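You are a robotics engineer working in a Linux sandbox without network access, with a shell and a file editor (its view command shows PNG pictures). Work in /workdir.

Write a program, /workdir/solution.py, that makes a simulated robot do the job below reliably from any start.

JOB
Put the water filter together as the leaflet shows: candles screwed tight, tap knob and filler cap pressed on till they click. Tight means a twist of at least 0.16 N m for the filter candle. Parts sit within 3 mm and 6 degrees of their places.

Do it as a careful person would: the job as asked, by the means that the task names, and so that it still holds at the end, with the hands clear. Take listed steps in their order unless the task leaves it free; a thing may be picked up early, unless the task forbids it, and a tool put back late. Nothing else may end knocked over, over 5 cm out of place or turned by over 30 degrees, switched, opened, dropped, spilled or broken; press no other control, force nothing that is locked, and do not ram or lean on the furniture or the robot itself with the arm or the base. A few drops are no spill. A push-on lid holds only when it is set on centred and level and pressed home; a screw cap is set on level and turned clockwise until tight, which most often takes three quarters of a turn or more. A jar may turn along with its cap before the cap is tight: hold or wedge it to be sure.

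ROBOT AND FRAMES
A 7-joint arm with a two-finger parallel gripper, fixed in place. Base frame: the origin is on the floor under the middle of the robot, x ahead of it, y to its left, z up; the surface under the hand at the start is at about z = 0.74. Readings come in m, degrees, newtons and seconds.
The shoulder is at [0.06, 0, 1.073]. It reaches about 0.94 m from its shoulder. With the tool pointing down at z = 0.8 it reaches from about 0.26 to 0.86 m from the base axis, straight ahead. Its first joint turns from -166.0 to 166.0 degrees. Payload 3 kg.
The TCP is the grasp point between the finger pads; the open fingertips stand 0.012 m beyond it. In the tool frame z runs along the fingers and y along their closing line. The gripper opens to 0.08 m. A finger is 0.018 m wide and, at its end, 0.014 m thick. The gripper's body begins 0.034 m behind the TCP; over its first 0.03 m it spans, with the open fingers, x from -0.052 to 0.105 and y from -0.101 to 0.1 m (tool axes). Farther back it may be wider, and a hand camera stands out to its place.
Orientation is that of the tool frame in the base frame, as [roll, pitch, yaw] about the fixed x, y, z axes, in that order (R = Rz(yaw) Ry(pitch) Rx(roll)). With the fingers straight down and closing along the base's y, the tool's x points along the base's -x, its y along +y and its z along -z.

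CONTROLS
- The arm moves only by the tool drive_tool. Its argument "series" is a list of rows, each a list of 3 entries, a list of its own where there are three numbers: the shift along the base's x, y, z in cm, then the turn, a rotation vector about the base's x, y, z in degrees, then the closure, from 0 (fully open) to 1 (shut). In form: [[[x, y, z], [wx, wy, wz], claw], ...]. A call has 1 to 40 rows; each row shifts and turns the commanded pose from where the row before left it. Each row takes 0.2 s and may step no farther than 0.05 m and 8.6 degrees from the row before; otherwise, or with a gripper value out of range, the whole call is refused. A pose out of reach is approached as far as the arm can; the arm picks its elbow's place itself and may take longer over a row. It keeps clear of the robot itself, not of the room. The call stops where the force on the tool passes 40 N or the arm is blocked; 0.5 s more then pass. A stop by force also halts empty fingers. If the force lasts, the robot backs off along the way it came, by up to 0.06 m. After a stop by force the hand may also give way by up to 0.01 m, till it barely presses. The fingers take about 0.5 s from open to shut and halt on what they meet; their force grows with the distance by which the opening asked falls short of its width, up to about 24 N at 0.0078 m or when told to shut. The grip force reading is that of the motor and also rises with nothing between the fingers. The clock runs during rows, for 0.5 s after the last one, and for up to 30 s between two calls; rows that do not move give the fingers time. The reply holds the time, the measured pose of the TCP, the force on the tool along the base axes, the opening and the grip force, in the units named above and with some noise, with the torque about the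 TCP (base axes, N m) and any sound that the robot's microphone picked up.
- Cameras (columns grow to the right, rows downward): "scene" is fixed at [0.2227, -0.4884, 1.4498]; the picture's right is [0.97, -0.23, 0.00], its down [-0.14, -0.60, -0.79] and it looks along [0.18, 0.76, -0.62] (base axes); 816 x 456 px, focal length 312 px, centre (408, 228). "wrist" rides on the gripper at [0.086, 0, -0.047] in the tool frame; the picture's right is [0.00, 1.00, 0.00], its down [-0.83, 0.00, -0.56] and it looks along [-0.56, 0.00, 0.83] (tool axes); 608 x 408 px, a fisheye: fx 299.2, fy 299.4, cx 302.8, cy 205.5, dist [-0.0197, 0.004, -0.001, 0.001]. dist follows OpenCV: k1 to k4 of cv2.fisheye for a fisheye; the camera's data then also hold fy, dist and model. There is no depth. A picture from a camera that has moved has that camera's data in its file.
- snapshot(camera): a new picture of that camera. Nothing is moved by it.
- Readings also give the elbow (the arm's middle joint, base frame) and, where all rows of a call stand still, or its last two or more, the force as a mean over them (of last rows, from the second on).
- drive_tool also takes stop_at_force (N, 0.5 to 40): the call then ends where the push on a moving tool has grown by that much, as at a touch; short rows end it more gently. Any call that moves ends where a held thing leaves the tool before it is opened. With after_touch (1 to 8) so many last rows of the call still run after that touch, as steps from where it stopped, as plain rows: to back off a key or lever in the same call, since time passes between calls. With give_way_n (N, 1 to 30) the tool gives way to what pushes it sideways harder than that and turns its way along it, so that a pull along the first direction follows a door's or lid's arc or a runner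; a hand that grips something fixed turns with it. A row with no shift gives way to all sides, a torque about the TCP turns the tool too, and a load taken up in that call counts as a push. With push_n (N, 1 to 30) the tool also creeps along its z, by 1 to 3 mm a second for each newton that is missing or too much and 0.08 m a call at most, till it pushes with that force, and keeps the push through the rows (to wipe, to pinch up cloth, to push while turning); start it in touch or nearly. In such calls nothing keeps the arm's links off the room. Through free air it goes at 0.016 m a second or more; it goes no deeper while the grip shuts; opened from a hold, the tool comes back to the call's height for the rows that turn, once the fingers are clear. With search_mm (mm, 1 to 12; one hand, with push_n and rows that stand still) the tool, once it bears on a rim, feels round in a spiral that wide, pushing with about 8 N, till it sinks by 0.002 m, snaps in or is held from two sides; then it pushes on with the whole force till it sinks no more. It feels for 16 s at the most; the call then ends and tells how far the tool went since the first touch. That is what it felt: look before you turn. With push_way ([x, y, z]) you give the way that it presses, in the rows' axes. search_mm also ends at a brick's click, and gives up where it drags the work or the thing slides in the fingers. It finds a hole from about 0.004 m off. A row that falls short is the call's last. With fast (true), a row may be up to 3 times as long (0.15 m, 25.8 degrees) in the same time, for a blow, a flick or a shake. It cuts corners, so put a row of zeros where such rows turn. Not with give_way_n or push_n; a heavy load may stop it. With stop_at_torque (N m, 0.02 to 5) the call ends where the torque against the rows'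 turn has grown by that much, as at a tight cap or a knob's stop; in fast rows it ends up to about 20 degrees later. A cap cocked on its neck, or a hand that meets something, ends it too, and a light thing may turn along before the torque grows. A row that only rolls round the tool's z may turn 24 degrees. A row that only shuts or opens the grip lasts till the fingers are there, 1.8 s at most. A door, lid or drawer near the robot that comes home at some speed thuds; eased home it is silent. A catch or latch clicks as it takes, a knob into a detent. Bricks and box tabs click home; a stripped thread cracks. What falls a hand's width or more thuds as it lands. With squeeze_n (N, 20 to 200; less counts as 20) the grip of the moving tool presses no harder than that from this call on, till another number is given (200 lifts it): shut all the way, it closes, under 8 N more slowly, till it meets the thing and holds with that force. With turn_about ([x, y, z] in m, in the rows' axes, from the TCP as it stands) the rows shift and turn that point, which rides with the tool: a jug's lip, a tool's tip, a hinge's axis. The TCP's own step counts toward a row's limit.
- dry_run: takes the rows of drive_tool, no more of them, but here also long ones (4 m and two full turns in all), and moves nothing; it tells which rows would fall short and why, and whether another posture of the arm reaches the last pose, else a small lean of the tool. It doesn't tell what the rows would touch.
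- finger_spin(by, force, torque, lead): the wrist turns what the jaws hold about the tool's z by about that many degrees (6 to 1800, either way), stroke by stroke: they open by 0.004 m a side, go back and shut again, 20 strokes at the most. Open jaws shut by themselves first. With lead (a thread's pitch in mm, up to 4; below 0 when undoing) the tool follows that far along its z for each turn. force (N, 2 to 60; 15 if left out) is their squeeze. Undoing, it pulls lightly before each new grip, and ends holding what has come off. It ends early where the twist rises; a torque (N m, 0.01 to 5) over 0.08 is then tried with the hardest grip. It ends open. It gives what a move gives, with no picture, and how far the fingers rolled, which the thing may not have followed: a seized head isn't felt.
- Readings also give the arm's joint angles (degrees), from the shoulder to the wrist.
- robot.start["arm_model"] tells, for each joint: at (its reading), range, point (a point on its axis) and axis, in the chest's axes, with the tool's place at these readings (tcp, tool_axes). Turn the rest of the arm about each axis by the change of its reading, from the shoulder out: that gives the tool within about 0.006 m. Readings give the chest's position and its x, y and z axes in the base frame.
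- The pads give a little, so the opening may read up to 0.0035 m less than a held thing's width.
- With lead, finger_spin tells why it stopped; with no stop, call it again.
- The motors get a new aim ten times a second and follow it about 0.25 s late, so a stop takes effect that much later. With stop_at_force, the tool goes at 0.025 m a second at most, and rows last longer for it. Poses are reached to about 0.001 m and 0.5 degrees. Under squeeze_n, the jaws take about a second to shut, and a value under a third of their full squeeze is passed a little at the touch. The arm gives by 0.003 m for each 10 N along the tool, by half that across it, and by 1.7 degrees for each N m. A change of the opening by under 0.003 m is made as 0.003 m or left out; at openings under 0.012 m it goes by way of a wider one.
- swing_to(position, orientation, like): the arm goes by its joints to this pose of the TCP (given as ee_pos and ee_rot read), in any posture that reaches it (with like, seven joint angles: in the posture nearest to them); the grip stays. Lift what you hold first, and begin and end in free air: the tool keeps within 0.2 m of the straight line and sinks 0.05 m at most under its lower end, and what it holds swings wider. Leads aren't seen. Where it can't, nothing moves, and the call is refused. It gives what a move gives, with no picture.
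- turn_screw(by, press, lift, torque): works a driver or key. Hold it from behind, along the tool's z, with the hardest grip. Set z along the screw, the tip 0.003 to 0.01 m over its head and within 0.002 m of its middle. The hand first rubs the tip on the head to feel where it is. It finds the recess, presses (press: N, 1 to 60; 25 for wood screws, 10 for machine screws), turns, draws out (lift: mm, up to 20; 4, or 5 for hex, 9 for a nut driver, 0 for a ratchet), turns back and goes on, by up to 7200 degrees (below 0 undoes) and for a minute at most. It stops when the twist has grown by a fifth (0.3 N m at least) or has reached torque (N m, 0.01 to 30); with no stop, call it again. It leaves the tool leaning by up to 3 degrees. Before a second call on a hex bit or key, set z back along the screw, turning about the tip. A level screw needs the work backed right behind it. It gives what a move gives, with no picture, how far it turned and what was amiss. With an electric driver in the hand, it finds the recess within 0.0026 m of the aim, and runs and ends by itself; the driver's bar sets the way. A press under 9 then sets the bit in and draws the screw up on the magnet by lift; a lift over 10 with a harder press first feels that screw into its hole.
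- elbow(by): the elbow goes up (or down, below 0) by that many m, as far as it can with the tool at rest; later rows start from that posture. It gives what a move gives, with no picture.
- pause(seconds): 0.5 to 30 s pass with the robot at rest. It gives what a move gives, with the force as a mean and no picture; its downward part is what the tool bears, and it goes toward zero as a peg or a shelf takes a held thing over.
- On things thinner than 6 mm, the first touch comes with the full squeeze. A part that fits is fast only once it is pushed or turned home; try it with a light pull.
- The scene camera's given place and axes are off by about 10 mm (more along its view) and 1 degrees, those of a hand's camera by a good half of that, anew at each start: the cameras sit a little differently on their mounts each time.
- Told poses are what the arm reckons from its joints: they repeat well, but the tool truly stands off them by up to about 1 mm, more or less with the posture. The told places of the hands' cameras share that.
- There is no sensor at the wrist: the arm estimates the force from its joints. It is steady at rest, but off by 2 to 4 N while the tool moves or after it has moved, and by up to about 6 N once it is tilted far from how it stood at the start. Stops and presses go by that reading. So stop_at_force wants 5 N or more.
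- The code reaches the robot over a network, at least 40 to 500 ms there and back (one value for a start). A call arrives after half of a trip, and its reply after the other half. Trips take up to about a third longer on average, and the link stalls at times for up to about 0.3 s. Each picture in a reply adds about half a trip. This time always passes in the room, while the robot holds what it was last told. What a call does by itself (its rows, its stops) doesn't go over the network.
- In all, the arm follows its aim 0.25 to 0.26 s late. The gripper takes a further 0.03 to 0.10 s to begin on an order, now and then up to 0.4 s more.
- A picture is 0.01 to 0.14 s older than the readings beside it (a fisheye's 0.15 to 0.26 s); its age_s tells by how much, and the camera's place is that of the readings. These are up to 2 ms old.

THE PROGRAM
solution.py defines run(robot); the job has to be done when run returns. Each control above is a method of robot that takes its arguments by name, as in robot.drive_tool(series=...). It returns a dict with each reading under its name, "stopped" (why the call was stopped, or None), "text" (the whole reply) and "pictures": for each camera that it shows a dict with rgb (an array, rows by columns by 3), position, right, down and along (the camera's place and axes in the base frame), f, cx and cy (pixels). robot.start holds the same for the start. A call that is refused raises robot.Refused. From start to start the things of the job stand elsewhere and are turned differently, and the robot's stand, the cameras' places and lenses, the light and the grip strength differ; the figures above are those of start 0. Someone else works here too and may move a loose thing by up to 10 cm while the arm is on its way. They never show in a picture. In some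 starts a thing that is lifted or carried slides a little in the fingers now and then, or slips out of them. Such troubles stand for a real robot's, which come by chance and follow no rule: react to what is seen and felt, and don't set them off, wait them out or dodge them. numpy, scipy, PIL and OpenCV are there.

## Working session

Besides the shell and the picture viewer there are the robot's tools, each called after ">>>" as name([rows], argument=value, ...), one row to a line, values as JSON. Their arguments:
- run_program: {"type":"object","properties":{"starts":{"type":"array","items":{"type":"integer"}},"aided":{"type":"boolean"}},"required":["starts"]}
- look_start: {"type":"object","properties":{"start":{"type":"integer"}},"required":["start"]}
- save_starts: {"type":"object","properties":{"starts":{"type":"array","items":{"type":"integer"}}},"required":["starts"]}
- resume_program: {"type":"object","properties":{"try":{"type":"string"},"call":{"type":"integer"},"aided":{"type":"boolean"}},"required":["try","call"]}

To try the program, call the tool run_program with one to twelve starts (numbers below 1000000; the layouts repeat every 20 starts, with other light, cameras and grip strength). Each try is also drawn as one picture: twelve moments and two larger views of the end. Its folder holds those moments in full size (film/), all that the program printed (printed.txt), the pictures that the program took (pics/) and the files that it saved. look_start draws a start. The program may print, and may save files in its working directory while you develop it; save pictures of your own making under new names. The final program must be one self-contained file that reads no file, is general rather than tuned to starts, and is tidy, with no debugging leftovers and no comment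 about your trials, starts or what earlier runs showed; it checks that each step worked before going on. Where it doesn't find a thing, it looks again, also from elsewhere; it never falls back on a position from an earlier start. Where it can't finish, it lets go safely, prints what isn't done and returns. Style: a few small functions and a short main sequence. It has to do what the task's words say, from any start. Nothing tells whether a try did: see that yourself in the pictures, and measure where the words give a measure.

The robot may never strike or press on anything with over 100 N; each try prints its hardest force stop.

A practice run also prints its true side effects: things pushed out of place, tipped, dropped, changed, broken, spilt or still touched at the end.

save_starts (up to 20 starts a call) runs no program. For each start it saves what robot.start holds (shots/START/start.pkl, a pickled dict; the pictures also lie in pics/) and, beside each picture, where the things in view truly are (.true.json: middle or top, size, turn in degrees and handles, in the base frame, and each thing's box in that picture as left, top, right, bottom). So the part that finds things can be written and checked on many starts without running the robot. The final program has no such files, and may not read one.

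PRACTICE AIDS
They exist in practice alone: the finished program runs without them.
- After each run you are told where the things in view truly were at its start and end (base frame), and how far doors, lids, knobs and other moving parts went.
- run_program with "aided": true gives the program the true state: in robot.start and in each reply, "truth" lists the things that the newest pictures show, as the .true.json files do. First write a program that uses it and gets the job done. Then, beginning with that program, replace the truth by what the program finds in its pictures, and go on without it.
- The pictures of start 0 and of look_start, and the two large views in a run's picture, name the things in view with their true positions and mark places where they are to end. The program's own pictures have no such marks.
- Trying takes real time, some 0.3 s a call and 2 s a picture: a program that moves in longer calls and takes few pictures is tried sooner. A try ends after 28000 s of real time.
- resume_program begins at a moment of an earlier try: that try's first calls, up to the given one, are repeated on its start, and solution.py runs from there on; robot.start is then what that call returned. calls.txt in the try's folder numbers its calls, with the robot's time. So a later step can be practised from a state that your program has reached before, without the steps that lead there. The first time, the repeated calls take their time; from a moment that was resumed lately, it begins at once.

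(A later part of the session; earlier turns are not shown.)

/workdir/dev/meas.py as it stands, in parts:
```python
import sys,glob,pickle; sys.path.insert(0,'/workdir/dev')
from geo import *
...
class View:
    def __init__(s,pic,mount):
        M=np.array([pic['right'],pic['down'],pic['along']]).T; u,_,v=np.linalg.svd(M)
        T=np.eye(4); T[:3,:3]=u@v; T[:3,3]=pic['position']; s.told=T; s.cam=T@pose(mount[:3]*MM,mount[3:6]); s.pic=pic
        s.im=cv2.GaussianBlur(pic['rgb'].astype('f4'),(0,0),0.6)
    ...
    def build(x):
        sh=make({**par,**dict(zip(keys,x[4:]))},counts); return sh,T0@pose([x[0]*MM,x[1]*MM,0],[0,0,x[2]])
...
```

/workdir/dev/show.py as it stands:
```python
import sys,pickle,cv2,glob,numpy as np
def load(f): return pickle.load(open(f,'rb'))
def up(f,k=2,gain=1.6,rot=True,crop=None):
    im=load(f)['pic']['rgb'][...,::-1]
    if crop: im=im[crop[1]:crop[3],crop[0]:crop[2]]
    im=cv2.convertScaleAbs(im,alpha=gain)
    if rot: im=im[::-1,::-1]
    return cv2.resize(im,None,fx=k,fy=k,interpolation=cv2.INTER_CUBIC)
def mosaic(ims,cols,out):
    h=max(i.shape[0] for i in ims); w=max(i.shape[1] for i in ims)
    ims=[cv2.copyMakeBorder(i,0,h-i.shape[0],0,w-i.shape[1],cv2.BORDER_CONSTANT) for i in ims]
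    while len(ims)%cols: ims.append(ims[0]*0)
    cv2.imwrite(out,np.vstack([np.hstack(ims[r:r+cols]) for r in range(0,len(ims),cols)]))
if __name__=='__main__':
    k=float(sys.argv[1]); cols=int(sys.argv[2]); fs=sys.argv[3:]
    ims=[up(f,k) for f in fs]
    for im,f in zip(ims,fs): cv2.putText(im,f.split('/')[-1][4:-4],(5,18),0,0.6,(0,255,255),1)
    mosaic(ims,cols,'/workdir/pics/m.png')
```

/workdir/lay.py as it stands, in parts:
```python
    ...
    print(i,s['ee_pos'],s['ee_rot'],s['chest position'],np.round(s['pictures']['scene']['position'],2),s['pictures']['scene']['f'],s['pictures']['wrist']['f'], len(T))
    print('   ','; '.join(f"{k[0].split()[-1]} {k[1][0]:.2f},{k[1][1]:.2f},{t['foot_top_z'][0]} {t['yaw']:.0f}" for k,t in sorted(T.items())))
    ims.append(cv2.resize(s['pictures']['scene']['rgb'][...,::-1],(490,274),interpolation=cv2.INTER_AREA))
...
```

View /workdir/pics/m.png

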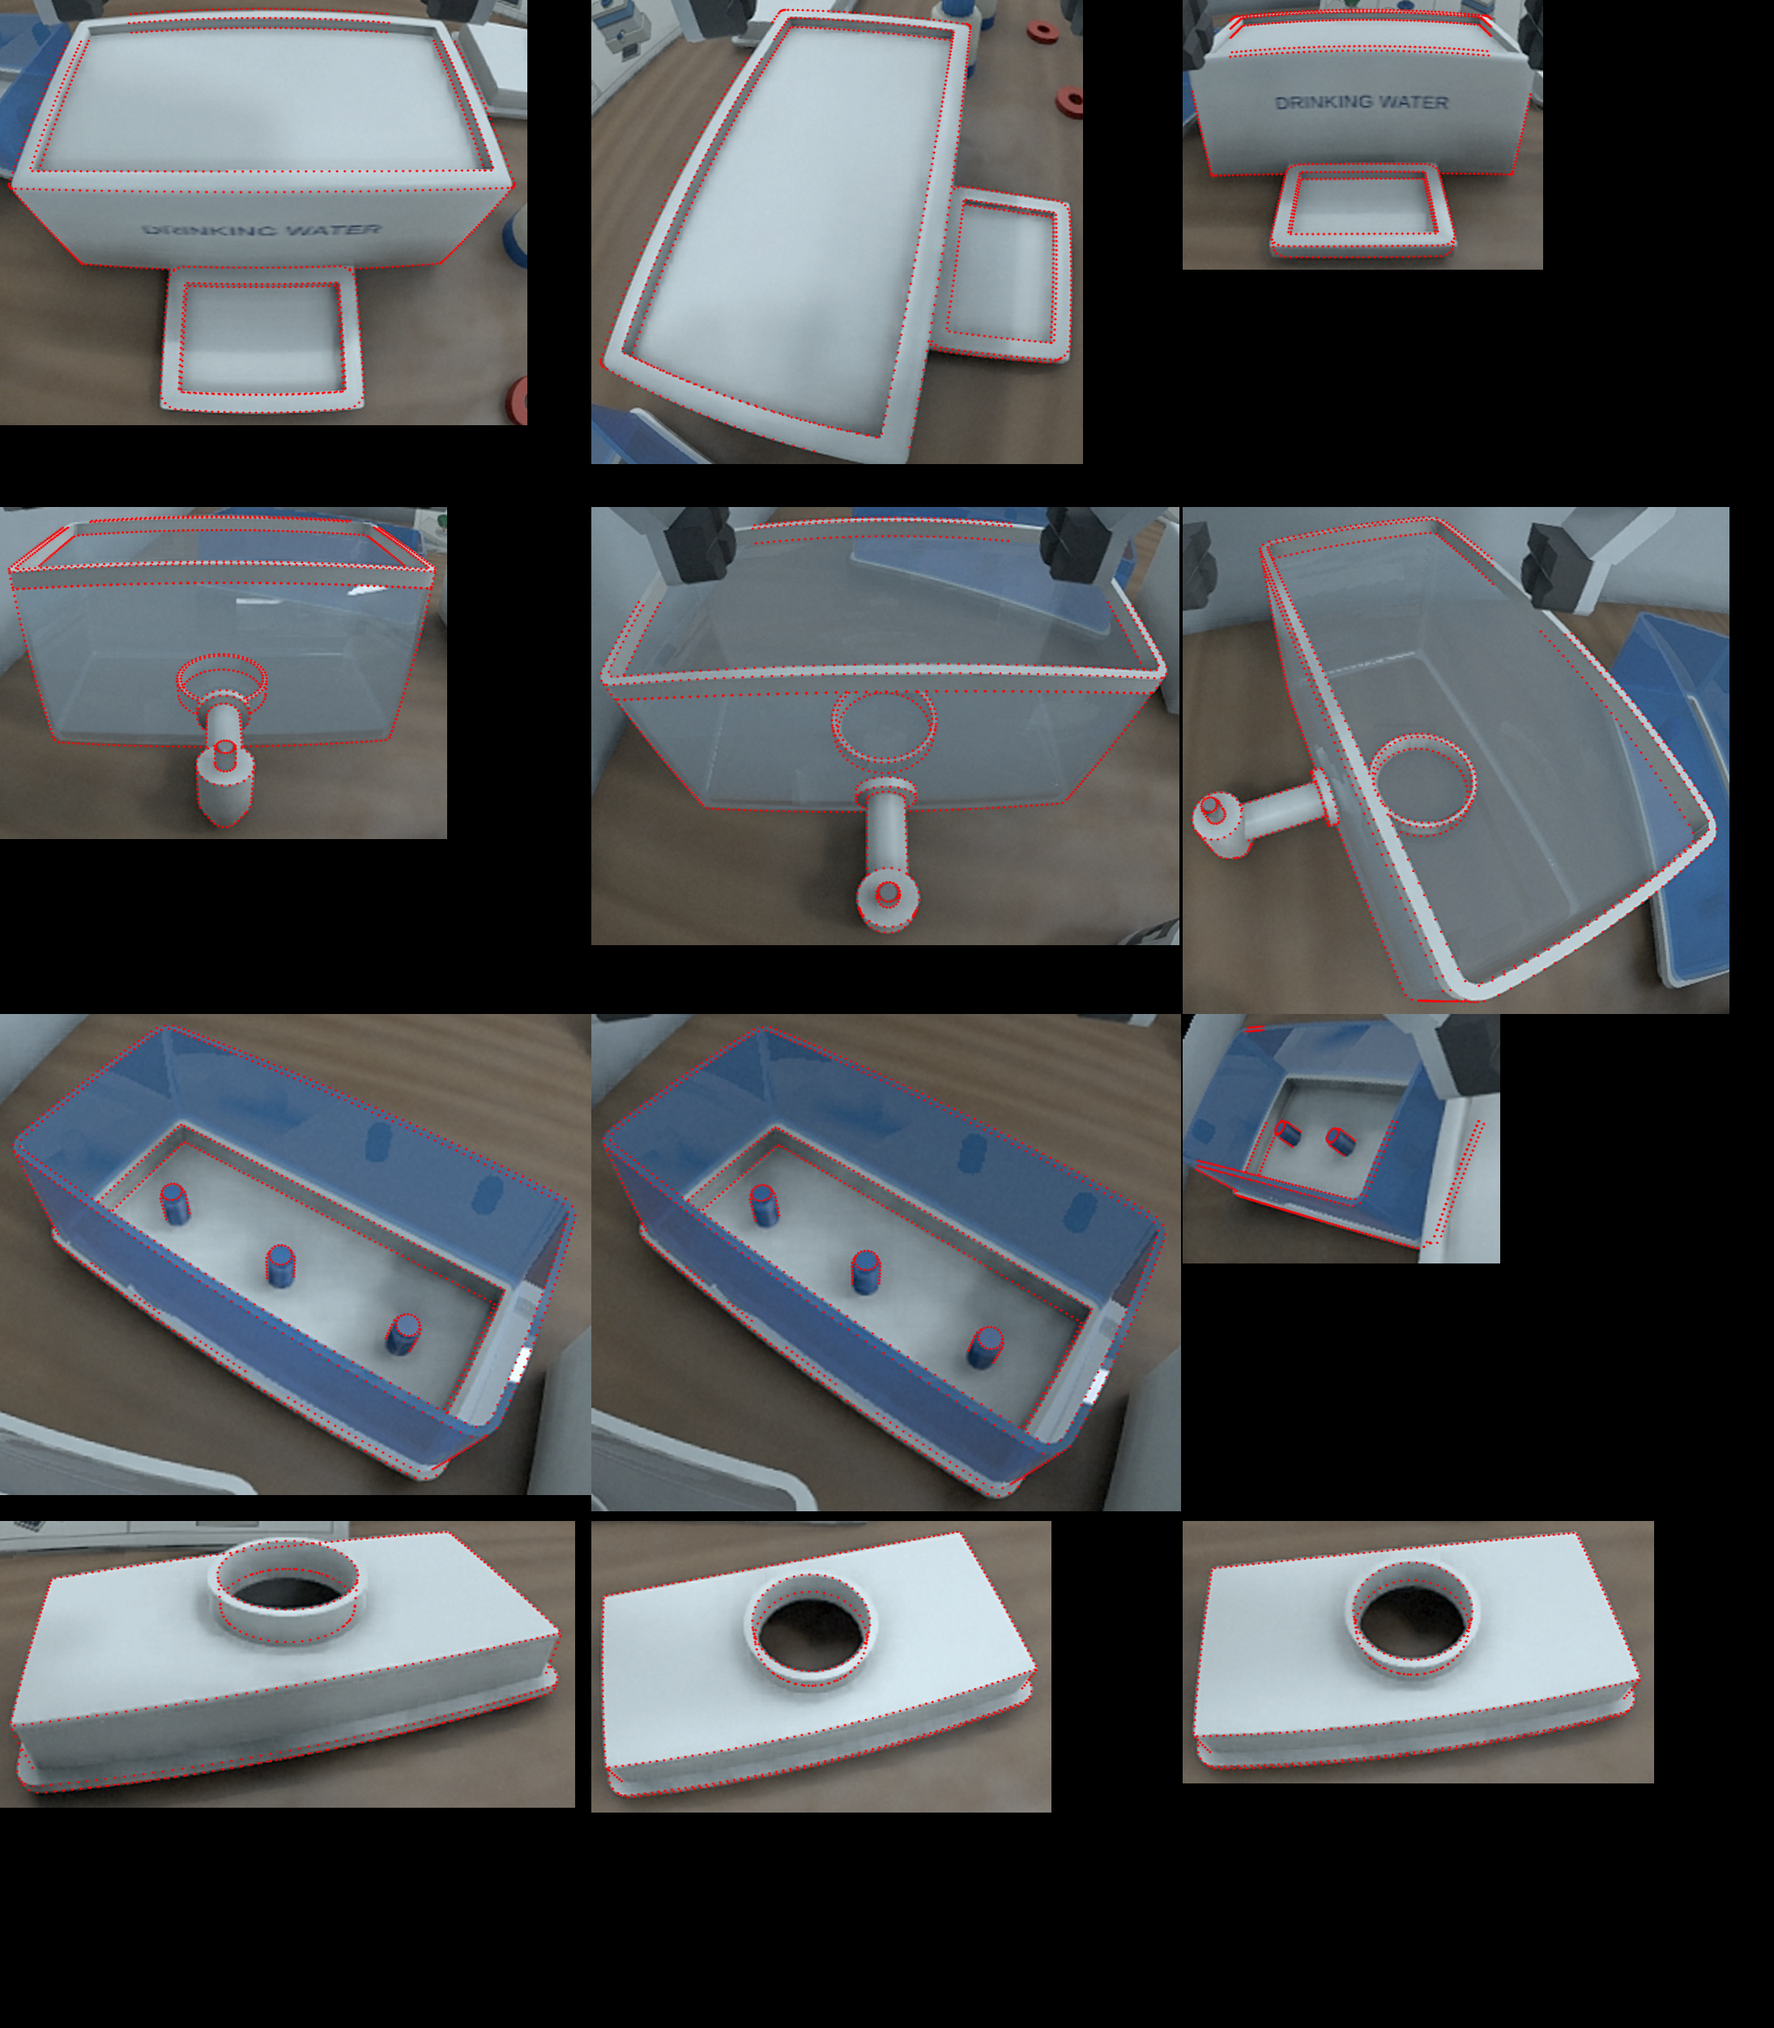

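```bash
cd /workdir
mkdir -p src; cat > src/a_shapes.py <<'E'
"""Assembles the water filter in the leaflet's order, guided by the wrist camera and by touch."""
import itertools

import cv2
import numpy as np
from numpy.linalg import inv, norm
from scipy.spatial.transform import Rotation

MM = 0.001
X, Y, Z = np.eye(3)


class Trouble(Exception):
    """A step that can't be finished."""


# ---------------------------------------------------------------- frames

def pose(place=(0, 0, 0), turn=(0, 0, 0)):
    """A 4x4 frame from a place and a rotation vector in degrees."""
    frame = np.eye(4)
    frame[:3, :3] = Rotation.from_rotvec(np.array(turn, float), degrees=True).as_matrix()
    frame[:3, 3] = place
    return frame


def shift(x=0, y=0, z=0):
    """A shift given in mm."""
    return pose(np.array([x, y, z]) * MM)


def spin(axis, degrees):
    return pose(turn=axis * degrees)


def nudged(frame, move=(0, 0, 0), turn=(0, 0, 0)):
    """The frame shifted, and turned about its own origin, along the base's axes."""
    result = pose(turn=turn) @ frame
    result[:3, 3] = frame[:3, 3] + move
    return result


def carry(frame, points):
    return points @ frame[:3, :3].T + frame[:3, 3]


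def unit(vectors):
    return vectors / (norm(vectors, axis=-1, keepdims=True) + 1e-12)


def turn_between(a, b):
    return Rotation.from_matrix(b[:3, :3] @ a[:3, :3].T).as_rotvec(degrees=True)


def bearing(vector):
    return np.degrees(np.arctan2(vector[1], vector[0]))


def tilt(frame):
    return np.degrees(np.arccos(np.clip(frame[2, 2], -1, 1)))


def ramp(value, low, high):
    return np.clip((value - low) / (high - low), 0, 1)


# ---------------------------------------------------------------- shapes of the parts

def beyond(points, core):
    """Signed distance of points from a box of half sizes `core`."""
    d = np.abs(points) - core
    return norm(np.maximum(d, 0), axis=-1) + np.minimum(d.max(-1), 0)


class Shell:
    """A profile of (r, z) corners in mm, swept round a rectangle of half sizes `core`."""
    CELL = 0.25 * MM

    def __init__(self, profile, core=(0, 0), frame=np.eye(4), clear=False):
        self.profile, self.core = np.array(profile) * MM, np.array(core) * MM
        self.frame, self.clear = frame, clear
        self.origin = self.profile.min(0) - MM
        cells = np.int32((self.profile - self.origin) / self.CELL)
        self.section = cv2.fillPoly(np.zeros(cells.max(0)[::-1] + 5, np.uint8), [cells], 1)
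        wide = self.core + self.profile[:, 0].max()
        self.box = np.array([[*-wide, self.profile[:, 1].min()], [*wide, self.profile[:, 1].max()]])
        self.edges = self.sample_edges()

    def outline(self, r):
        """Points round the outline at offset r, and their outward directions."""
        points, outs = [], []
        arc = max(round(r * np.pi / 2 / (3 * MM)), 0 if self.core.any() else 5)
        for k, sign in enumerate(([1, 1], [-1, 1], [-1, -1], [1, -1])):
            corner = (self.core + min(r, 0)) * sign
            angles = (k + (np.arange(arc) + 0.5) / max(arc, 1)) * np.pi / 2
            count = round(2 * abs(corner[k % 2]) / (3 * MM))
            along = np.outer((np.arange(count) + 0.5) / max(count, 1), -2 * corner * np.eye(2)[k % 2])
            out = np.r_[np.c_[np.cos(angles), np.sin(angles)], np.tile(sign * np.eye(2)[1 - k % 2], (count, 1))]
            points.append(corner + np.r_[np.zeros((arc, 2)), along] + max(r, 0) * out)
            outs.append(out)
        return np.vstack(points), np.vstack(outs)

    def sample_edges(self):
        """For each sample of a crease or possible contour: point, tangent and both face normals."""
        def lifted(out, rz):
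            return np.c_[out * rz[0], np.full(len(out), rz[1])]
        ends = np.roll(self.profile, -1, 0)
        steps = unit(ends - self.profile)
        normals = np.c_[steps[:, 1], -steps[:, 0]]
        rows = []
        for k, (start, end) in enumerate(zip(self.profile, ends)):
            if start[0] > 0.2 * MM - self.core.min():
                points, out = self.outline(start[0])
                rows.append([lifted(points, (1, start[1])), lifted(out[:, ::-1] * [-1, 1], (1, 0)),
                             lifted(out, normals[k - 1]), lifted(out, normals[k])])
            count = round(abs(end[1] - start[1]) / (3 * MM))
            if normals[k, 0] > 0.5 and min(start[0], end[0]) >= 0:
                angles = np.radians(np.arange(5, 360, 10))
                out, left, right = (np.c_[np.cos(angles + d), np.sin(angles + d)] for d in np.radians([0, -5, 5]))
                for share in (np.arange(count) + 0.5) / max(count, 1):
                    rows.append([lifted(out, start + share * (end - start)) + lifted(self.core * np.sign(out), (1, 0)),
                                 lifted(out, steps[k]), lifted(left, normals[k]), lifted(right, normals[k])])
        edges = np.concatenate([np.stack(row, 1) for row in rows]) @ self.frame[:3, :3].T
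        edges[:, 0] += self.frame[:3, 3]
        return edges

    def hides(self, points, eye):
        """Which of the points (in the part's frame) this shell hides from the eye."""
        points, eye = carry(inv(self.frame), points), carry(inv(self.frame), eye)
        rays, enter, leave = crossing(self.box, points, eye)
        hidden = leave > enter
        if hidden.any():
            enter, leave = enter[hidden, None], leave[hidden, None]
            depth = enter + (leave - enter) * np.linspace(0, 1, int((leave - enter).max() / (1.5 * MM)) + 3)
            path = points[hidden, None] + rays[hidden, None] * depth[..., None]
            cells = (np.stack([beyond(path[..., :2], self.core), path[..., 2]], -1) - self.origin) / self.CELL
            cells = np.clip(cells.astype(int), 0, np.array(self.section.shape[::-1]) - 1)
            hidden[hidden] = self.section[cells[..., 1], cells[..., 0]].any(1)
        return hidden


def crossing(box, points, eye):
    """The rays from the points to the eye, and where along them they enter and leave the box."""
    rays = unit(eye - points) + 1e-9
    depths = (box[:, None] - points) / rays
    return rays, np.maximum(depths.min(0).max(1), 0.5 * MM), np.minimum(depths.max(0).min(1), norm(eye - points, axis=1))


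class Kind:
    """A sort of part: its shells, and the face (z, inner r, outer r, colour) by which it's first noticed."""

    def __init__(self, name, face, shells, period=0):
        self.name, self.shells, self.period = name, shells, period
        self.face, self.colour = np.array(face[:3]) * MM, face[3]
        self.edges = np.concatenate([shell.edges for shell in shells])
        self.cloud = np.unique(np.round(self.edges[:, 0] / (2 * MM)), axis=0) * 2 * MM
        self.height = self.edges[:, 0, 2].max()


def ring(inner, outer, low, high):
    return [(inner, low), (outer, low), (outer, high), (inner, high)]


TANK = (90, 40)
STUDS = (-60, 0, 60)
STAND = Kind("stand", (91, -6, 3, "white"), [
    Shell([(-55, 4), (2.8, 4), (2.8, 90.7), (-6.1, 90.7), (-6.1, 83.5), (-55, 83.5)], (105, 55)),
    Shell([(-36, 4), (2.9, 4), (2.9, 12.8), (-6.3, 12.8), (-6.3, 7), (-36, 7)], (47, 35.3), shift(y=-97.2))], 360)
DISH = Kind("drip dish", (14, -10, 6.4, "blue"), [
    Shell([(-21.4, 0), (4, 0), (6.4, 3), (6.4, 14), (4, 14), (4, 4), (2, 2), (-21.4, 2)], (33.4, 21.4))], 180)
GRID = Kind("drip grid", (19, -10, 4.6, "grey"), [
    Shell([(-19.5, 0), (4.6, 0), (4.6, 19), (1.6, 19), (1.6, 18.9), (-19.5, 18.9)], (31.5, 19.5))], 180)
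LOWER = Kind("lower tank", (100, 5, 8, "white"), [
    Shell(ring(4.8, 8.2, 92, 100), TANK),
    Shell([(-40, 0), (7.2, 0), (8, 92), (-40, 92)], TANK, clear=True),
    Shell(ring(24.9, 27, 3, 13)),
    Shell([(0, 5), (6.3, 5), (11, 16), (11, 38), (3.9, 38), (3.9, 46), (3.2, 47.5), (0, 47.5)], frame=shift(y=-97)),
    Shell([(0, 0), (12.8, 0), (12.8, 4.3), (8, 4.3), (8, 40), (0, 40)], frame=shift(0, -48, 25) @ spin(X, 90))], 360)
UPPER = Kind("upper tank", (76, 5, 8, "blue"), [
    Shell(ring(5.1, 8.1, 16.2, 76), TANK),
    Shell([(-40, 0), (4.2, 0), (4.2, 12), (10.7, 12), (10.7, 16.2), (1.4, 16.2), (1.4, 3), (-40, 3)], TANK),
    *(Shell([(0, 3), (6, 3), (6, 21.5), (4.8, 23.5), (0, 23.5)], frame=shift(x)) for x in STUDS)], 180)
COVER = Kind("cover", (32, -12, 0, "white"), [
    Shell([(-43.8, 11), (0, 11), (0, 32), (-43.8, 32)], (93.8, 43.8)),
    Shell([(0, 0), (4, 0), (4, 8), (10.3, 8), (10.3, 11), (0, 11)], TANK),
    Shell(ring(24.4, 28, 32, 44.2))], 180)
CARTRIDGE = Kind("mineral cartridge", (52, 10, 22, "white"), [
    Shell([(0, 0), (20.5, 0), (22, 2), (22, 52), (18, 56), (7, 56), (8, 74), (6, 77), (0, 77)])])
CANDLE = Kind("filter candle", (74, 0, 12, "blue"), [
    Shell([(0, 0), (19.6, 0), (19.6, 14), (19, 14), (19, 54), (16, 58), (12.3, 58), (12.3, 74), (0, 74)])])
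WASHER = Kind("sealing washer", (8, 6.6, 15.6, "red"), [Shell(ring(6.6, 15.6, 0, 8))])
KNOB = Kind("tap knob", (18, 0, 12, "blue"), [Shell([(0, 0), (12.6, 0), (12.6, 16.3), (11, 18), (0, 18)])])
SIEVE = Kind("filler sieve", (31, 24, 28, "green"), [
    Shell([(0, 0), (20.4, 0), (23.7, 20.2), (28, 20.2), (28, 31.1), (24, 31.1), (24, 23.2), (20.4, 23.2), (18.2, 3.5), (0, 3.5)])])
CAP = Kind("filler cap", (10, 15, 28, "blue"), [
    Shell([(0, 0), (22, 0), (23.7, 8), (28, 8), (28, 10.2), (9, 13.2), (11, 27.1), (9, 29.2), (0, 29.2)])])
PARTS = [UPPER, LOWER, COVER, DISH, SIEVE, CAP, GRID, CARTRIDGE, *[CANDLE] * 3, *[WASHER] * 3, KNOB]


def hand_boxes(opening):
    """The hand as boxes (lowest and highest corner) in the tool frame: four for the fingers, then the body."""
    w = opening / MM / 2
    boxes = [[(-10.5, w, -10), (10.5, w + 15.5, 12)], [(-10.5, -w - 15.5, -10), (10.5, -w, 12)],
             [(-10.5, w + 3, -40), (10.5, w + 26.5, -10)], [(-10.5, -w - 26.5, -40), (10.5, -w - 3, -10)],
             [(-21, -101, -50), (21, 101, -34)], [(-31, -104, -130), (31, 104, -48)],
             [(-52, -19, -90), (-31, 19, -47)], [(74, -15, -90), (108, 15, -48)],
             [(31, -8, -110), (80, 8, -68)], [(-50, -50, -280), (50, 50, -105)]]
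    return np.array(boxes) * MM


class Thing:
    """One part and where it's believed to be."""

    def __init__(self, kind, frame):
        self.kind, self.frame, self.fitted = kind, frame, False

    @property
    def place(self):
        return self.frame[:3, 3]

    def cloud(self):
        return carry(self.frame, self.kind.cloud)
E
cat > src/c_arm.py <<'E'


# ---------------------------------------------------------------- the arm

SHOULDER = np.array([0.06, 0, 1.073])
STRETCH = 0.711
STROKE = 0.08


def facing(place, heading, lean=0):
    """A tool pose, fingers down, whose camera looks towards `heading`; `lean` tips the fingers that way."""
    return pose(place) @ spin(Z, heading) @ spin(Y, 180 - lean)


def wrist_turn(tool):
    """The tool's heading from straight outward, counted the way the last joint gets there."""
    return (bearing(-tool[:3, 0]) - bearing(tool[:3, 3] - SHOULDER) + 135) % 360 - 135


def stretch(tool):
    """How far the wrist's centre is from the shoulder."""
    flange = tool[:3, 3] - 0.207 * tool[:3, 2] - SHOULDER
    return norm(flange - 0.088 * unit(flange - tool[:3, 2] * (flange @ tool[:3, 2])))


def leg(start, goal, speed):
    """Poses from start to goal, eased at both ends, a row apart."""
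    move = goal[:3, 3] - start[:3, 3]
    swing = (bearing(goal[:3, 3] - SHOULDER) - bearing(start[:3, 3] - SHOULDER) + 180) % 360 - 180
    swing += wrist_turn(goal) - wrist_turn(start)
    tip = turn_between(start, spin(Z, -swing) @ goal)
    count = int(np.ceil(max(norm(move) / (0.2 * speed), (abs(swing) + norm(tip)) / 7.5, 0.01)))
    pace = np.minimum(np.minimum(np.arange(count + 2) + 1, np.arange(count + 2)[::-1] + 1), 2.0) if count > 1 else np.ones(1)
    shares = np.cumsum(pace) / pace.sum()
    return [nudged(nudged(start, move * s, tip * s), turn=Z * swing * s) for s in shares]


class Arm:
    """Keeps the commanded pose and the latest readings, and turns poses into rows."""

    def __init__(self, robot):
        self.robot, self.reading, self.closure = robot, robot.start, 0.0
        self.aim = self.tool

    @property
    def tool(self):
        frame = pose(self.reading["ee_pos"])
        frame[:3, :3] = Rotation.from_euler("xyz", self.reading["ee_rot"], degrees=True).as_matrix()
        return frame

    @property
    def opening(self):
        return self.reading["opening"]

    def follow(self, poses, **options):
        """Drives through the poses; tells why it was stopped, or None."""
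        for first in range(0, len(poses), 40):
            chain = [self.aim, *poses[first:first + 40]]
            series = [[((b - a)[:3, 3] * 100).tolist(), turn_between(a, b).tolist(), self.closure]
                      for a, b in zip(chain, chain[1:])]
            self.reading = self.robot.drive_tool(series=series, **options)
            self.aim = self.tool if self.reading["stopped"] else chain[-1]
            if self.reading["stopped"]:
                break
        return self.reading["stopped"]

    def move(self, *goals, speed=0.2, **options):
        poses = [step for a, b in zip([self.aim, *goals], goals) for step in leg(a, b, speed)]
        return self.follow(poses + poses[-1:] * 2, **options)
E
cat > dev/collect.py <<'E'


import pickle
SURVEY = [((-210, -40, 270), 100, 0), ((-130, -60, 250), 5, -12), ((0, -170, 290), 90, 10), ((140, -110, 260), 175, 0), ((230, -130, 250), 90, -12), ((220, -130, 230), 20, 12)]
def run(robot):
    arm = Arm(robot); out = []
    def snap():
        r = robot.snapshot(camera="wrist"); out.append(dict(pic=r["pictures"]["wrist"], opening=arm.opening, tool=arm.tool)); TR.extend(r['truth'])
    TR = list(robot.start['truth'])
    az = bearing(arm.tool[:3, 3] - SHOULDER)
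    p = SHOULDER + 0.42 * spin(Z, az)[:3, 0] + 0.03 * Z
    for h in (-45, 0, 45):
        arm.move(facing(p, az + h, 10)); snap()
    st = [t for t in TR if t['name'] == 'filter stand']
    S = pose([*st[0]['centre'][:2], 0.74], Z * st[0]['yaw']) @ shift(y=39)
    for q, h, l in SURVEY:
        arm.move(facing(carry(S, np.array(q) * MM), st[0]['yaw'] + h, l)); snap(); print(arm.reading['joint angles'], np.round(norm((arm.tool - arm.aim)[:3, 3]), 4))
    pickle.dump(dict(views=out, truth=TR, start={k: v for k, v in robot.start.items()}), open('survey.pkl', 'wb'))
E
cat src/a_shapes.py src/c_arm.py dev/collect.py > solution.py; python3 -c "
import solution as s
for k in set(s.PARTS+[s.STAND]): print(k.name,len(k.edges),len(k.cloud),end='; ')
print(s.facing([0,0,0],0,10).round(2))"
```

```text
filler sieve 796 796; lower tank 3912 3165; stand 2404 1620; tap knob 296 288; filter candle 1104 1080; upper tank 3704 3112; filler cap 640 552; drip grid 512 416; sealing washer 212 196; mineral cartridge 1172 1076; cover 2232 1960; drip dish 664 572; [[-0.98  0.    0.17  0.  ]
 [ 0.    1.    0.    0.  ]
 [-0.17  0.   -0.98  0.  ]
 [ 0.    0.    0.    1.  ]]
```

>>> run_program(starts=[9], aided=true)

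```text
start 9: the program ran to its end; ended at 38 s after 18 calls; force stops 0; side effects: none; picture: runs/006_start9/film.png
truly, at the start (base frame, m): drip dish middle [0.574, 0.098, 0.747], turned -81.0 degrees; drip grid middle [0.56, -0.023, 0.749], turned -101.0 degrees; clear lower tank middle [0.656, 0.359, 0.79], turned -89.0 degrees; mineral cartridge middle [0.625, 0.193, 0.778], turned -70.0 degrees; blue upper tank middle [0.852, 0.28, 0.778], turned -84.0 degrees; red sealing washer middle [0.712, -0.129, 0.744], turned -104.0 degrees; red sealing washer middle [0.654, -0.183, 0.744], turned -93.0 degrees; red sealing washer middle [0.651, -0.264, 0.744], turned -87.0 degrees; filter cover middle [0.842, -0.272, 0.762], turned -87.0 degrees; green filler sieve middle [0.546, -0.138, 0.755], turned -98.0 degrees; blue tap knob middle [0.602, -0.352, 0.749], turned -98.0 degrees; filter candle middle [0.775, -0.125, 0.777], turned -94.0 degrees; filter candle middle [0.737, -0.229, 0.777], turned -98.0 degrees; filter candle middle [0.674, -0.339, 0.777], turned -77.0 degrees; blue filler cap middle [0.566, -0.247, 0.754], turned -86.0 degrees
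truly, at the end (base frame, m): drip dish middle [0.574, 0.098, 0.747], turned -81.0 degrees; drip grid middle [0.56, -0.023, 0.749], turned -101.0 degrees; clear lower tank middle [0.656, 0.359, 0.79], turned -89.0 degrees; mineral cartridge middle [0.625, 0.193, 0.778], turned -70.0 degrees; blue upper tank middle [0.852, 0.28, 0.778], turned -84.0 degrees; red sealing washer middle [0.712, -0.129, 0.744], turned -104.0 degrees; red sealing washer middle [0.654, -0.183, 0.744], turned -93.0 degrees; red sealing washer middle [0.651, -0.264, 0.744], turned -87.0 degrees; filter cover middle [0.842, -0.272, 0.762], turned -87.0 degrees; green filler sieve middle [0.546, -0.138, 0.755], turned -98.0 degrees; blue tap knob middle [0.602, -0.352, 0.749], turned -98.0 degrees; filter candle middle [0.775, -0.125, 0.777], turned -94.0 degrees; filter candle middle [0.737, -0.229, 0.777], turned -98.0 degrees; filter candle middle [0.674, -0.339, 0.777], turned -77.0 degrees; blue filler cap middle [0.566, -0.247, 0.754], turned -86.0 degrees; filter stand middle [0.73, 0.04, 0.785], turned -90.0 degrees
[17.9, 32.7, 3.5, 80.7, -2.2, 66.4, 11.5] 0.0006
[19.1, 25.1, -8.3, 96.6, 18.1, 58.5, 87.1] 0.0009
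[13.1, -3.2, -8.7, 131.5, -1.7, 41.7, 5.7] 0.0012
[1.4, 14.3, -11.6, 110.8, 3.5, 55.1, -96.9] 0.0009
[5.2, 23.3, -25.5, 99.4, 6.2, 70.9, -22.3] 0.0017
[20.8, 16.7, -37.6, 118.8, 0.5, 40.7, 54.7] 0.0018
```

```bash
cd /workdir; cat > src/b_sight.py <<'E'


# ---------------------------------------------------------------- pictures

def camera_frame(picture):
    frame = pose(picture["position"])
    frame[:3, :3] = Rotation.from_matrix(np.array([picture[k] for k in ("right", "down", "along")]).T).as_matrix()
    return frame


def lookup(image, pixels):
    flat = np.ascontiguousarray(pixels, np.float32).reshape(len(pixels), -1, 2)
    return cv2.remap(image, flat, None, cv2.INTER_LINEAR).reshape(pixels.shape[:-1] + image.shape[2:])


def edge_field(image):
    """Per pixel, a vector at twice the angle of the colour gradient; its length nears 1 on a clear edge."""
    gx, gy = cv2.Sobel(image, -1, 1, 0, scale=1 / 8), cv2.Sobel(image, -1, 0, 1, scale=1 / 8)
    field = np.dstack([(gx * gx - gy * gy).sum(2), 2 * (gx * gy).sum(2)])
    return field / ((gx * gx + gy * gy).sum(2) + (0.035 * (image.mean(2) + 25)) ** 2)[..., None]


def doubled(normals):
    return np.stack([normals[..., 0] ** 2 - normals[..., 1] ** 2, 2 * normals[..., 0] * normals[..., 1]], -1)


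def colour_maps(image):
    red, green, blue = np.moveaxis(np.log(image + 8), 2, 0)
    light = image.mean(2) / np.percentile(image.mean(2), 99)
    plain = ramp(red - blue, 0.2, 0.08) * ramp(blue - red, 0.55, 0.4) * ramp(green - red, 0.4, 0.28)
    return {"blue": ramp(blue - red, 0.3, 0.5) * ramp(blue - green, 0.1, 0.22), "red": ramp(red - green, 0.5, 0.7),
            "green": ramp(green - red, 0.2, 0.4) * ramp(green - blue, 0.05, 0.2),
            "white": plain * ramp(light, 0.35, 0.6), "grey": plain * ramp(light, 0.65, 0.5),
            "wood": ramp(red - blue, 0.0, 0.12) * ramp(red - green, 0.6, 0.5) * ramp(light, 0.08, 0.14)}


class Camera:
    """Where the wrist camera sits on the tool: as told, and as calibrated."""

    def __init__(self, tool, picture):
        self.told = inv(tool) @ camera_frame(picture)
        self.mount = self.told.copy()


class View:
    """A wrist picture, with the tool's pose when it was taken."""

    def __init__(self, camera, picture, opening):
        self.camera, self.lens, self.opening = camera, picture, opening
        self.tool = camera_frame(picture) @ inv(camera.told)
        self.image = cv2.GaussianBlur(picture["rgb"].astype(np.float32), (0, 0), 0.7)
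        self.field, self.colours = edge_field(self.image), colour_maps(self.image)

    @property
    def frame(self):
        return self.tool @ self.camera.mount

    def project(self, points):
        x, y, z = np.moveaxis(carry(inv(self.frame), points), -1, 0)
        radius = np.hypot(x, y) + 1e-12
        angle = np.minimum(np.arctan2(radius, z), 1.5)
        scale = angle * np.polyval([*self.lens["dist"][::-1], 1], angle * angle) / radius
        return np.stack([self.lens["f"] * scale * x + self.lens["cx"], self.lens["fy"] * scale * y + self.lens["cy"]], -1)

    def shows(self, points):
        """Which points lie within the lens's circle and the picture, and not behind the hand."""
        pixels = self.project(points)
        seen = (pixels > 5).all(1) & (pixels < np.array(self.image.shape[1::-1]) - 6).all(1)
        seen &= norm(pixels - [self.lens["cx"], self.lens["cy"]], axis=1) < 0.985 * self.lens["f"]
        local = carry(inv(self.tool), points)
        for box in hand_boxes(self.opening)[:5] + np.array([[-MM], [MM]]):
            _, enter, leave = crossing(box, local, self.camera.mount[:3, 3])
            seen &= leave <= enter
        return seen

    def edges_of(self, thing, others):
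        """The thing's edge samples that this picture should show."""
        eye = carry(inv(thing.frame), self.frame[:3, 3])
        points, _, left, right = np.moveaxis(thing.kind.edges, 1, 0)
        front = [((eye - points) * side).sum(1) > 0 for side in (left, right)]
        edges = thing.kind.edges[(front[0] != front[1]) | front[0] & ((left * right).sum(1) < 0.9)]
        points = carry(thing.frame, edges[:, 0] + 0.6 * MM * unit(edges[:, 2] + edges[:, 3]))
        seen = self.shows(points)
        for cover in [thing, *(other for other in others if other is not thing)]:
            back = inv(cover.frame)
            for shell in cover.kind.shells:
                if seen.any() and not shell.clear:
                    seen[seen] = ~shell.hides(carry(back, points[seen]), carry(back, self.frame[:3, 3]))
        return edges[seen]

    def trace(self, frame, edges):
        """Points, their pixels, the edges' normals there, and how a point's shift moves it along that normal."""
        points, tangents = carry(frame, edges[:, 0]), edges[:, 1] @ frame[:3, :3].T
        pixels = self.project(points)
        normals = unit(self.project(points + 1e-4 * tangents) - pixels)[:, ::-1] * [-1, 1]
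        across = unit(np.cross(points - self.frame[:3, 3], tangents))
        gain = ((self.project(points + 1e-4 * across) - pixels) * normals).sum(1) / 1e-4
        return points, pixels, normals, across * gain[:, None]

    def nearest_edges(self, pixels, normals, reach):
        """How far along each normal the picture's edge lies, and how clear that edge is."""
        steps = np.arange(-reach - 1, reach + 1.1, 0.5)
        lines = pixels[:, None] + normals[:, None] * steps[:, None]
        colours = sum(lookup(self.image, lines + side * normals[:, None, ::-1] * [-1, 1]) for side in (-1, 0, 1)) / 3
        slope = norm(colours[:, 2:] - colours[:, :-2], axis=2)
        before, middle, after = slope[:, :-2], slope[:, 1:-1], slope[:, 2:]
        merit = np.sqrt(middle) * (middle >= before) * (middle > after) * np.exp(-(steps[2:-2] / reach) ** 2)
        best = np.arange(len(pixels)), merit.argmax(1)
        bend = np.minimum(before[best] - 2 * middle[best] + after[best], -1e-6)
        offsets = steps[2:-2][best[1]] + np.clip(0.25 * (before[best] - after[best]) / bend, -0.25, 0.25)
        return offsets, ramp(middle[best] / (colours[:, 2:-2][best].mean(1) + 20), 0.03, 0.11) * (merit[best] > 0)


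# ---------------------------------------------------------------- fitting shapes to pictures

ON_BENCH = np.array([20, 20, 0.01, 0.01, 0.01, 20])
MOUNT_DOUBT = np.array([5, 5, 5, 0.6, 0.6, 0.6])
STEP = np.array([MM] * 3 + [np.pi / 180] * 3)


def fit(things, views, others, doubt, reaches=(4, 3, 2, 1.5), calibrate=False):
    """Moves the things (by about `doubt`: mm and degrees along the base's axes) until their edges match.
    With `calibrate`, the camera's mount and the bench's height are fitted as well."""
    size = 6 * len(things)
    prior = 1 / np.r_[np.tile(doubt, len(things)), np.r_[MOUNT_DOUBT, 10] * (1 if calibrate else 1e-4)] ** 2
    for k, thing in enumerate(things):
        prior[6 * k + 5] += 0 if thing.kind.period else 1e6
    moved = np.zeros(size + 7)
    seen = [[view.edges_of(thing, others) for view in views] for thing in things]
    for reach in reaches:
        blocks = [edge_equations(thing, view, edges, reach, 6 * k, size)
                  for k, thing in enumerate(things) for view, edges in zip(views, seen[k]) if len(edges)]
        if not blocks:
            return
        rows, offsets, clarity = (np.concatenate(part) for part in zip(*blocks))
        step = np.zeros(size + 7)
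        for _ in range(6):
            weights = 0.3 * clarity / (1 + ((offsets - rows @ step) / (0.3 * reach)) ** 2)
            step = np.linalg.solve(rows.T @ (rows * weights[:, None]) + np.diag(prior), rows.T @ (weights * offsets) - prior * moved)
        moved += step
        for k, thing in enumerate(things):
            thing.frame = nudged(thing.frame, (step[6 * k:6 * k + 3] + step[-1] * Z) * MM, step[6 * k + 3:6 * k + 6])
        if calibrate:
            views[0].camera.mount = views[0].camera.mount @ pose(step[size:size + 3] * MM, step[size + 3:size + 6])


def edge_equations(thing, view, edges, reach, column, size):
    points, pixels, normals, gain = view.trace(thing.frame, edges)
    rows = np.zeros((len(edges), size + 7))
    rows[:, column:column + 6] = np.c_[gain, np.cross(points - thing.place, gain)] * STEP
    axes = view.frame[:3, :3]
    rows[:, size:size + 6] = -np.c_[gain @ axes, np.cross(points - view.frame[:3, 3], gain) @ axes] * STEP
    rows[:, -1] = gain[:, 2] * MM
    return (rows, *view.nearest_edges(pixels, normals, reach))


def best_of(thing, views, others, frames):
    """Puts the thing at that one of the frames where its edges meet the most edges in the pictures."""
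    frames, merit = np.array(frames), np.zeros(len(frames))
    for view in views:
        edges = view.edges_of(thing, others)
        if len(edges):
            thinned = edges[::len(edges) // 200 + 1]
            normals = view.trace(thing.frame, thinned)[2]
            pixels = view.project(thinned[:, 0] @ frames[:, :3, :3].transpose(0, 2, 1) + frames[:, None, :3, 3])
            merit += len(edges) * (lookup(view.field, pixels) * doubled(normals)).sum(2).mean(1)
    thing.frame = frames[merit.argmax()]


def around(frame, moves=(), turns=(), pivot=None):
    """All frames got by shifts (axis, span in mm, step) and turns (axis, span in degrees, step) about the pivot."""
    def sums(spans):
        ranges = [np.outer(np.arange(-(span // step), span // step + 1) * step, axis) for axis, span, step in spans]
        return np.array([sum(choice, np.zeros(3)) for choice in itertools.product(*ranges)])
    centre = pose(frame[:3, 3] if pivot is None else pivot)
    turned = np.array([centre @ pose(turn=turn) @ inv(centre) @ frame for turn in sums(turns)])
    frames = np.tile(turned, (len(sums(moves)), 1, 1))
    frames[:, :3, 3] += np.repeat(sums(moves), len(turned), 0) * MM
    return frames


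def face_points(kind, share):
    z, inner, outer = kind.face
    points, out = kind.shells[0].outline(inner + share * (outer - inner))
    return np.c_[points, np.full(len(points), z)], out


def match(thing, views, others):
    """0 to 1: how well the thing's edges and colour show in the pictures, where it's believed to be."""
    hits, tints = [], []
    for view in views:
        edges = view.edges_of(thing, others)
        if len(edges):
            _, pixels, normals, _ = view.trace(thing.frame, edges)
            offsets, clarity = view.nearest_edges(pixels, normals, 2)
            along = ramp((lookup(view.field, pixels) * doubled(normals)).sum(1), 0.1, 0.4)
            hits.extend(along * (clarity > 0) * ramp(np.abs(offsets), 1.5, 0.8))
        points = carry(thing.frame, face_points(thing.kind, 0.5)[0])
        if len(edges) > 20 and view.shows(points).any():
            tints.extend(lookup(view.colours[thing.kind.colour], view.project(points[view.shows(points)])))
    return np.mean(hits) * ramp(np.mean(tints), 0, 0.35) if len(hits) > 20 and tints else 0.0


def settle(thing, views, others, span=6):
    """Fits a thing that stands level within `span` mm of where it's believed to be; returns the match."""
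    turns = [(Z, 6, 1.5)] if thing.kind.period else []
    best_of(thing, views, others, around(thing.frame, [(X, span, 1.5), (Y, span, 1.5)], turns))
    fit([thing], views, others, ON_BENCH)
    return match(thing, views, others)


# ---------------------------------------------------------------- finding parts on the bench

def plan_view(views, area, cell, z, colour):
    """Colour and edge maps of the level z, fused from the pictures, over an area (frame, width, depth)."""
    frame, width, depth = area
    x, y = np.meshgrid(np.arange(-width / 2, width / 2, cell), np.arange(-depth / 2, depth / 2, cell))
    points = carry(frame, np.dstack([x, y, np.full_like(x, z)]))
    total, count = 0, 0
    for view in views:
        pixels, coarse = view.project(points), points[::4, ::4]
        seen = view.shows(coarse.reshape(-1, 3)).reshape(coarse.shape[:2]).astype(np.uint8)
        seen = cv2.resize(cv2.erode(seen, np.ones((3, 3))), x.shape[::-1])
        weight = (seen / norm(points - view.frame[:3, 3], axis=2) ** 2)[..., None]
        layers = np.dstack([lookup(view.colours[colour], pixels), edge_field(lookup(view.image, pixels))])
        total, count = total + weight * layers, count + weight
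    return points, np.float32(total / (count + 1))


def candidates(kind, views, area, cell, count):
    """The frames where the kind's face shows best."""
    points, layers = plan_view(views, area, cell, kind.face[0], kind.colour)
    (rim, out), face = face_points(kind, 1), np.vstack([face_points(kind, share)[0] for share in (0.3, 0.5, 0.7)])
    half = int(norm(rim[:, :2], axis=1).max() / cell) + 2

    def response(layer, turn, spots, weights):
        kernel = np.zeros((2 * half + 1,) * 2, np.float32)
        cells = np.round(carry(turn, spots) / cell).astype(int) + half
        np.add.at(kernel, (cells[:, 1], cells[:, 0]), weights / len(spots))
        return cv2.filter2D(layers[..., layer], -1, cv2.GaussianBlur(kernel, (3, 3), 0.7), borderType=cv2.BORDER_CONSTANT)

    turns, merit = [spin(Z, yaw) for yaw in (range(-90, 90, 3) if kind.period else [0])], []
    for turn in turns:
        angles = doubled(out @ turn[:2, :2].T)
        edge = response(1, turn, rim, angles[:, 0]) + response(2, turn, rim, angles[:, 1])
        merit.append(np.maximum(edge, 0) * np.minimum(response(0, turn, face, 1), 0.6))
    best, turn_at = np.max(merit, 0), np.argmax(merit, 0)
    for _ in range(count):
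        row, column = np.unravel_index(best.argmax(), best.shape)
        if best[row, column] < 0.02:
            return
        frame = area[0] @ turns[turn_at[row, column]]
        frame[:3, 3] = points[row, column] - kind.face[0] * Z
        yield from [frame, frame @ spin(Z, 180)][:1 + (kind.period == 360)]
        cv2.circle(best, (int(column), int(row)), int(0.012 / cell), 0, -1)


def overlaps(a, b):
    def enters(thing, other):
        shell = other.kind.shells[0]
        return beyond(carry(inv(other.frame), thing.cloud())[:, :2], shell.core).min() < shell.profile[:, 0].max() - 6 * MM
    return norm((a.place - b.place)[:2]) < 0.01 or enters(a, b) or enters(b, a)


def find(kind, views, area, others, cell=2 * MM):
    """The best match for one more thing of this kind on the bench, and how good that is."""
    best, best_match = None, 0
    things = (Thing(kind, frame) for frame in candidates(kind, views, area, cell, 20))
    free = (thing for thing in things if not any(overlaps(thing, other) for other in others))
    for thing in itertools.islice(free, 4):
        found = settle(thing, views, others)
        if found > best_match:
            best, best_match = thing, found
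    return best, best_match
E
cat > dev/lib.py <<'E'
import os,sys,pickle,glob,time
for f in ('a_shapes','b_sight','c_arm'): exec(open(f'/workdir/src/{f}.py').read())
sys.path.insert(0,'/workdir/dev')
from show import mosaic
def draw(view,things,others=None,k=1.5,crop=None):
    im=(255*(view.lens['rgb'][...,::-1]/np.percentile(view.lens['rgb'],99.5)).clip(0,1)**0.75).astype('u1'); im=cv2.resize(im,None,fx=k,fy=k,interpolation=cv2.INTER_CUBIC); al=[]
    for t in things:
        e=view.edges_of(t,others if others is not None else things)
        if not len(e): continue
        for p in (view.project(carry(t.frame,e[:,0]))+0.5)*k-0.5: cv2.circle(im,(int(p[0]*16),int(p[1]*16)),int(6*k),(0,0,255),-1,cv2.LINE_AA,4); al.append(p)
    if crop and al:
        lo=np.maximum(np.min(al,0)-crop*k,0).astype(int); hi=(np.max(al,0)+crop*k).astype(int); im=im[lo[1]:hi[1],lo[0]:hi[0]]
    return im[::-1,::-1].copy()
TN={'filter stand':STAND,'drip dish':DISH,'drip grid':GRID,'clear lower tank':LOWER,'mineral cartridge':CARTRIDGE,'blue upper tank':UPPER,'red sealing washer':WASHER,'filter cover':COVER,'green filler sieve':SIEVE,'blue tap knob':KNOB,'filter candle':CANDLE,'blue filler cap':CAP}
def truth_things(tr):
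    d={(t['name'],tuple(t['centre'])):t for t in tr}; out=[]
    for t in d.values():
        k=TN[t['name']]; T=pose([*t['centre'][:2],t['foot_top_z'][0]],Z*t['yaw'])@shift(y={STAND:39,LOWER:30}.get(k,0)); out.append(Thing(k,T))
    return out
def err(t,TT):
    c=[q for q in TT if q.kind is t.kind]
    if not c: return np.full(4,np.nan)
    q=min(c,key=lambda q:norm(q.place-t.place)); P=t.kind.period
    return np.r_[(t.place-q.place)/MM,((bearing(t.frame[:3,0])-bearing(q.frame[:3,0])+P/2)%P-P/2) if P else 0]
E
cat > dev/t_survey.py <<'E'
from lib import *
class R: pass
for run in sys.argv[1:]:
    D=pickle.load(open(run+'/survey.pkl','rb')); r=R(); r.start=D['start']; arm=Arm(r)
    cam=Camera(arm.tool,D['start']['pictures']['wrist']); V=[View(cam,v['pic'],v['opening']) for v in D['views']]; TT=truth_things(D['truth'])
    t0=time.time()
    az=bearing(arm.tool[:3,3]-SHOULDER); area=(pose([0.06,0,0.74],Z*(az-90))@shift(y=550),1.6,0.8)
    stand,m=find(STAND,V[:3],area,[],4*MM); print(run,'stand %.2f'%m,err(stand,TT).round(1),'%.1fs'%(time.time()-t0))
    views=V[3:]; settle(stand,views,[],15)
    fit([stand],views,[],ON_BENCH,(12,10,8,6,4,3,2),True); print(' stand calib %.2f'%match(stand,views,[]),err(stand,TT).round(1),(inv(cam.told)@cam.mount)[:3,3].round(4),'%.1fs'%(time.time()-t0))
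    things=[stand]; area=(stand.frame@shift(20,-20),1.0,0.56)
    for k in PARTS:
        t,m=find(k,views,area,things)
        if t is None: print('  MISSING',k.name); continue
        t.m=m; things.append(t)
    fit(things,views,things,ON_BENCH,(3,2,1.5,1.5),True)
    d=inv(cam.told)@cam.mount; print(' mount',(d[:3,3]/MM).round(2),turn_between(np.eye(4),d).round(2),'z %.4f'%stand.place[2],'%.1fs'%(time.time()-t0))
    E=np.array([err(t,TT) for t in things]); print(' mean',E.mean(0).round(2),'max',abs(E-E.mean(0)*[1,1,1,0]).max(0).round(1))
    print(' ',' '.join('%s %.2f'%(t.kind.name.split()[-1][:4],match(t,views,things))+('!!' if norm(e[:2])>3 or abs(e[3])>2 else '') for t,e in zip(things,E)))
    mosaic([draw(v,things,k=1.1) for v in views],3,'/workdir/pics/m.png')
    pickle.dump((cam.mount,[(t.kind.name,t.frame) for t in things]),open(run+'/fit.pkl','wb'))
E
cd dev; python3 t_survey.py ../runs/006_start9
```

```text
../runs/006_start9 stand 0.52 [ -11.7   -6.1    0.  -179.3] 1.3s
 stand calib 0.79 [ 1.000e-01 -1.100e+00 -7.000e-01  1.799e+02] [ 0.0091  0.0094 -0.0125] 2.0s
 mount [  8.75  10.69 -13.55] [ 0.54 -0.18  0.12] z 0.7414 18.8s
 mean [-0.2  -1.09  1.38 11.31] max [  0.8   0.5   0.  179.9]
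  stan 0.79!! tank 0.74 tank 0.77 cove 0.87 dish 0.71 siev 0.80 cap 0.85 grid 0.84 cart 0.73 cand 0.73 cand 0.74 cand 0.72 wash 0.93 wash 0.93 wash 0.86 knob 0.83
```

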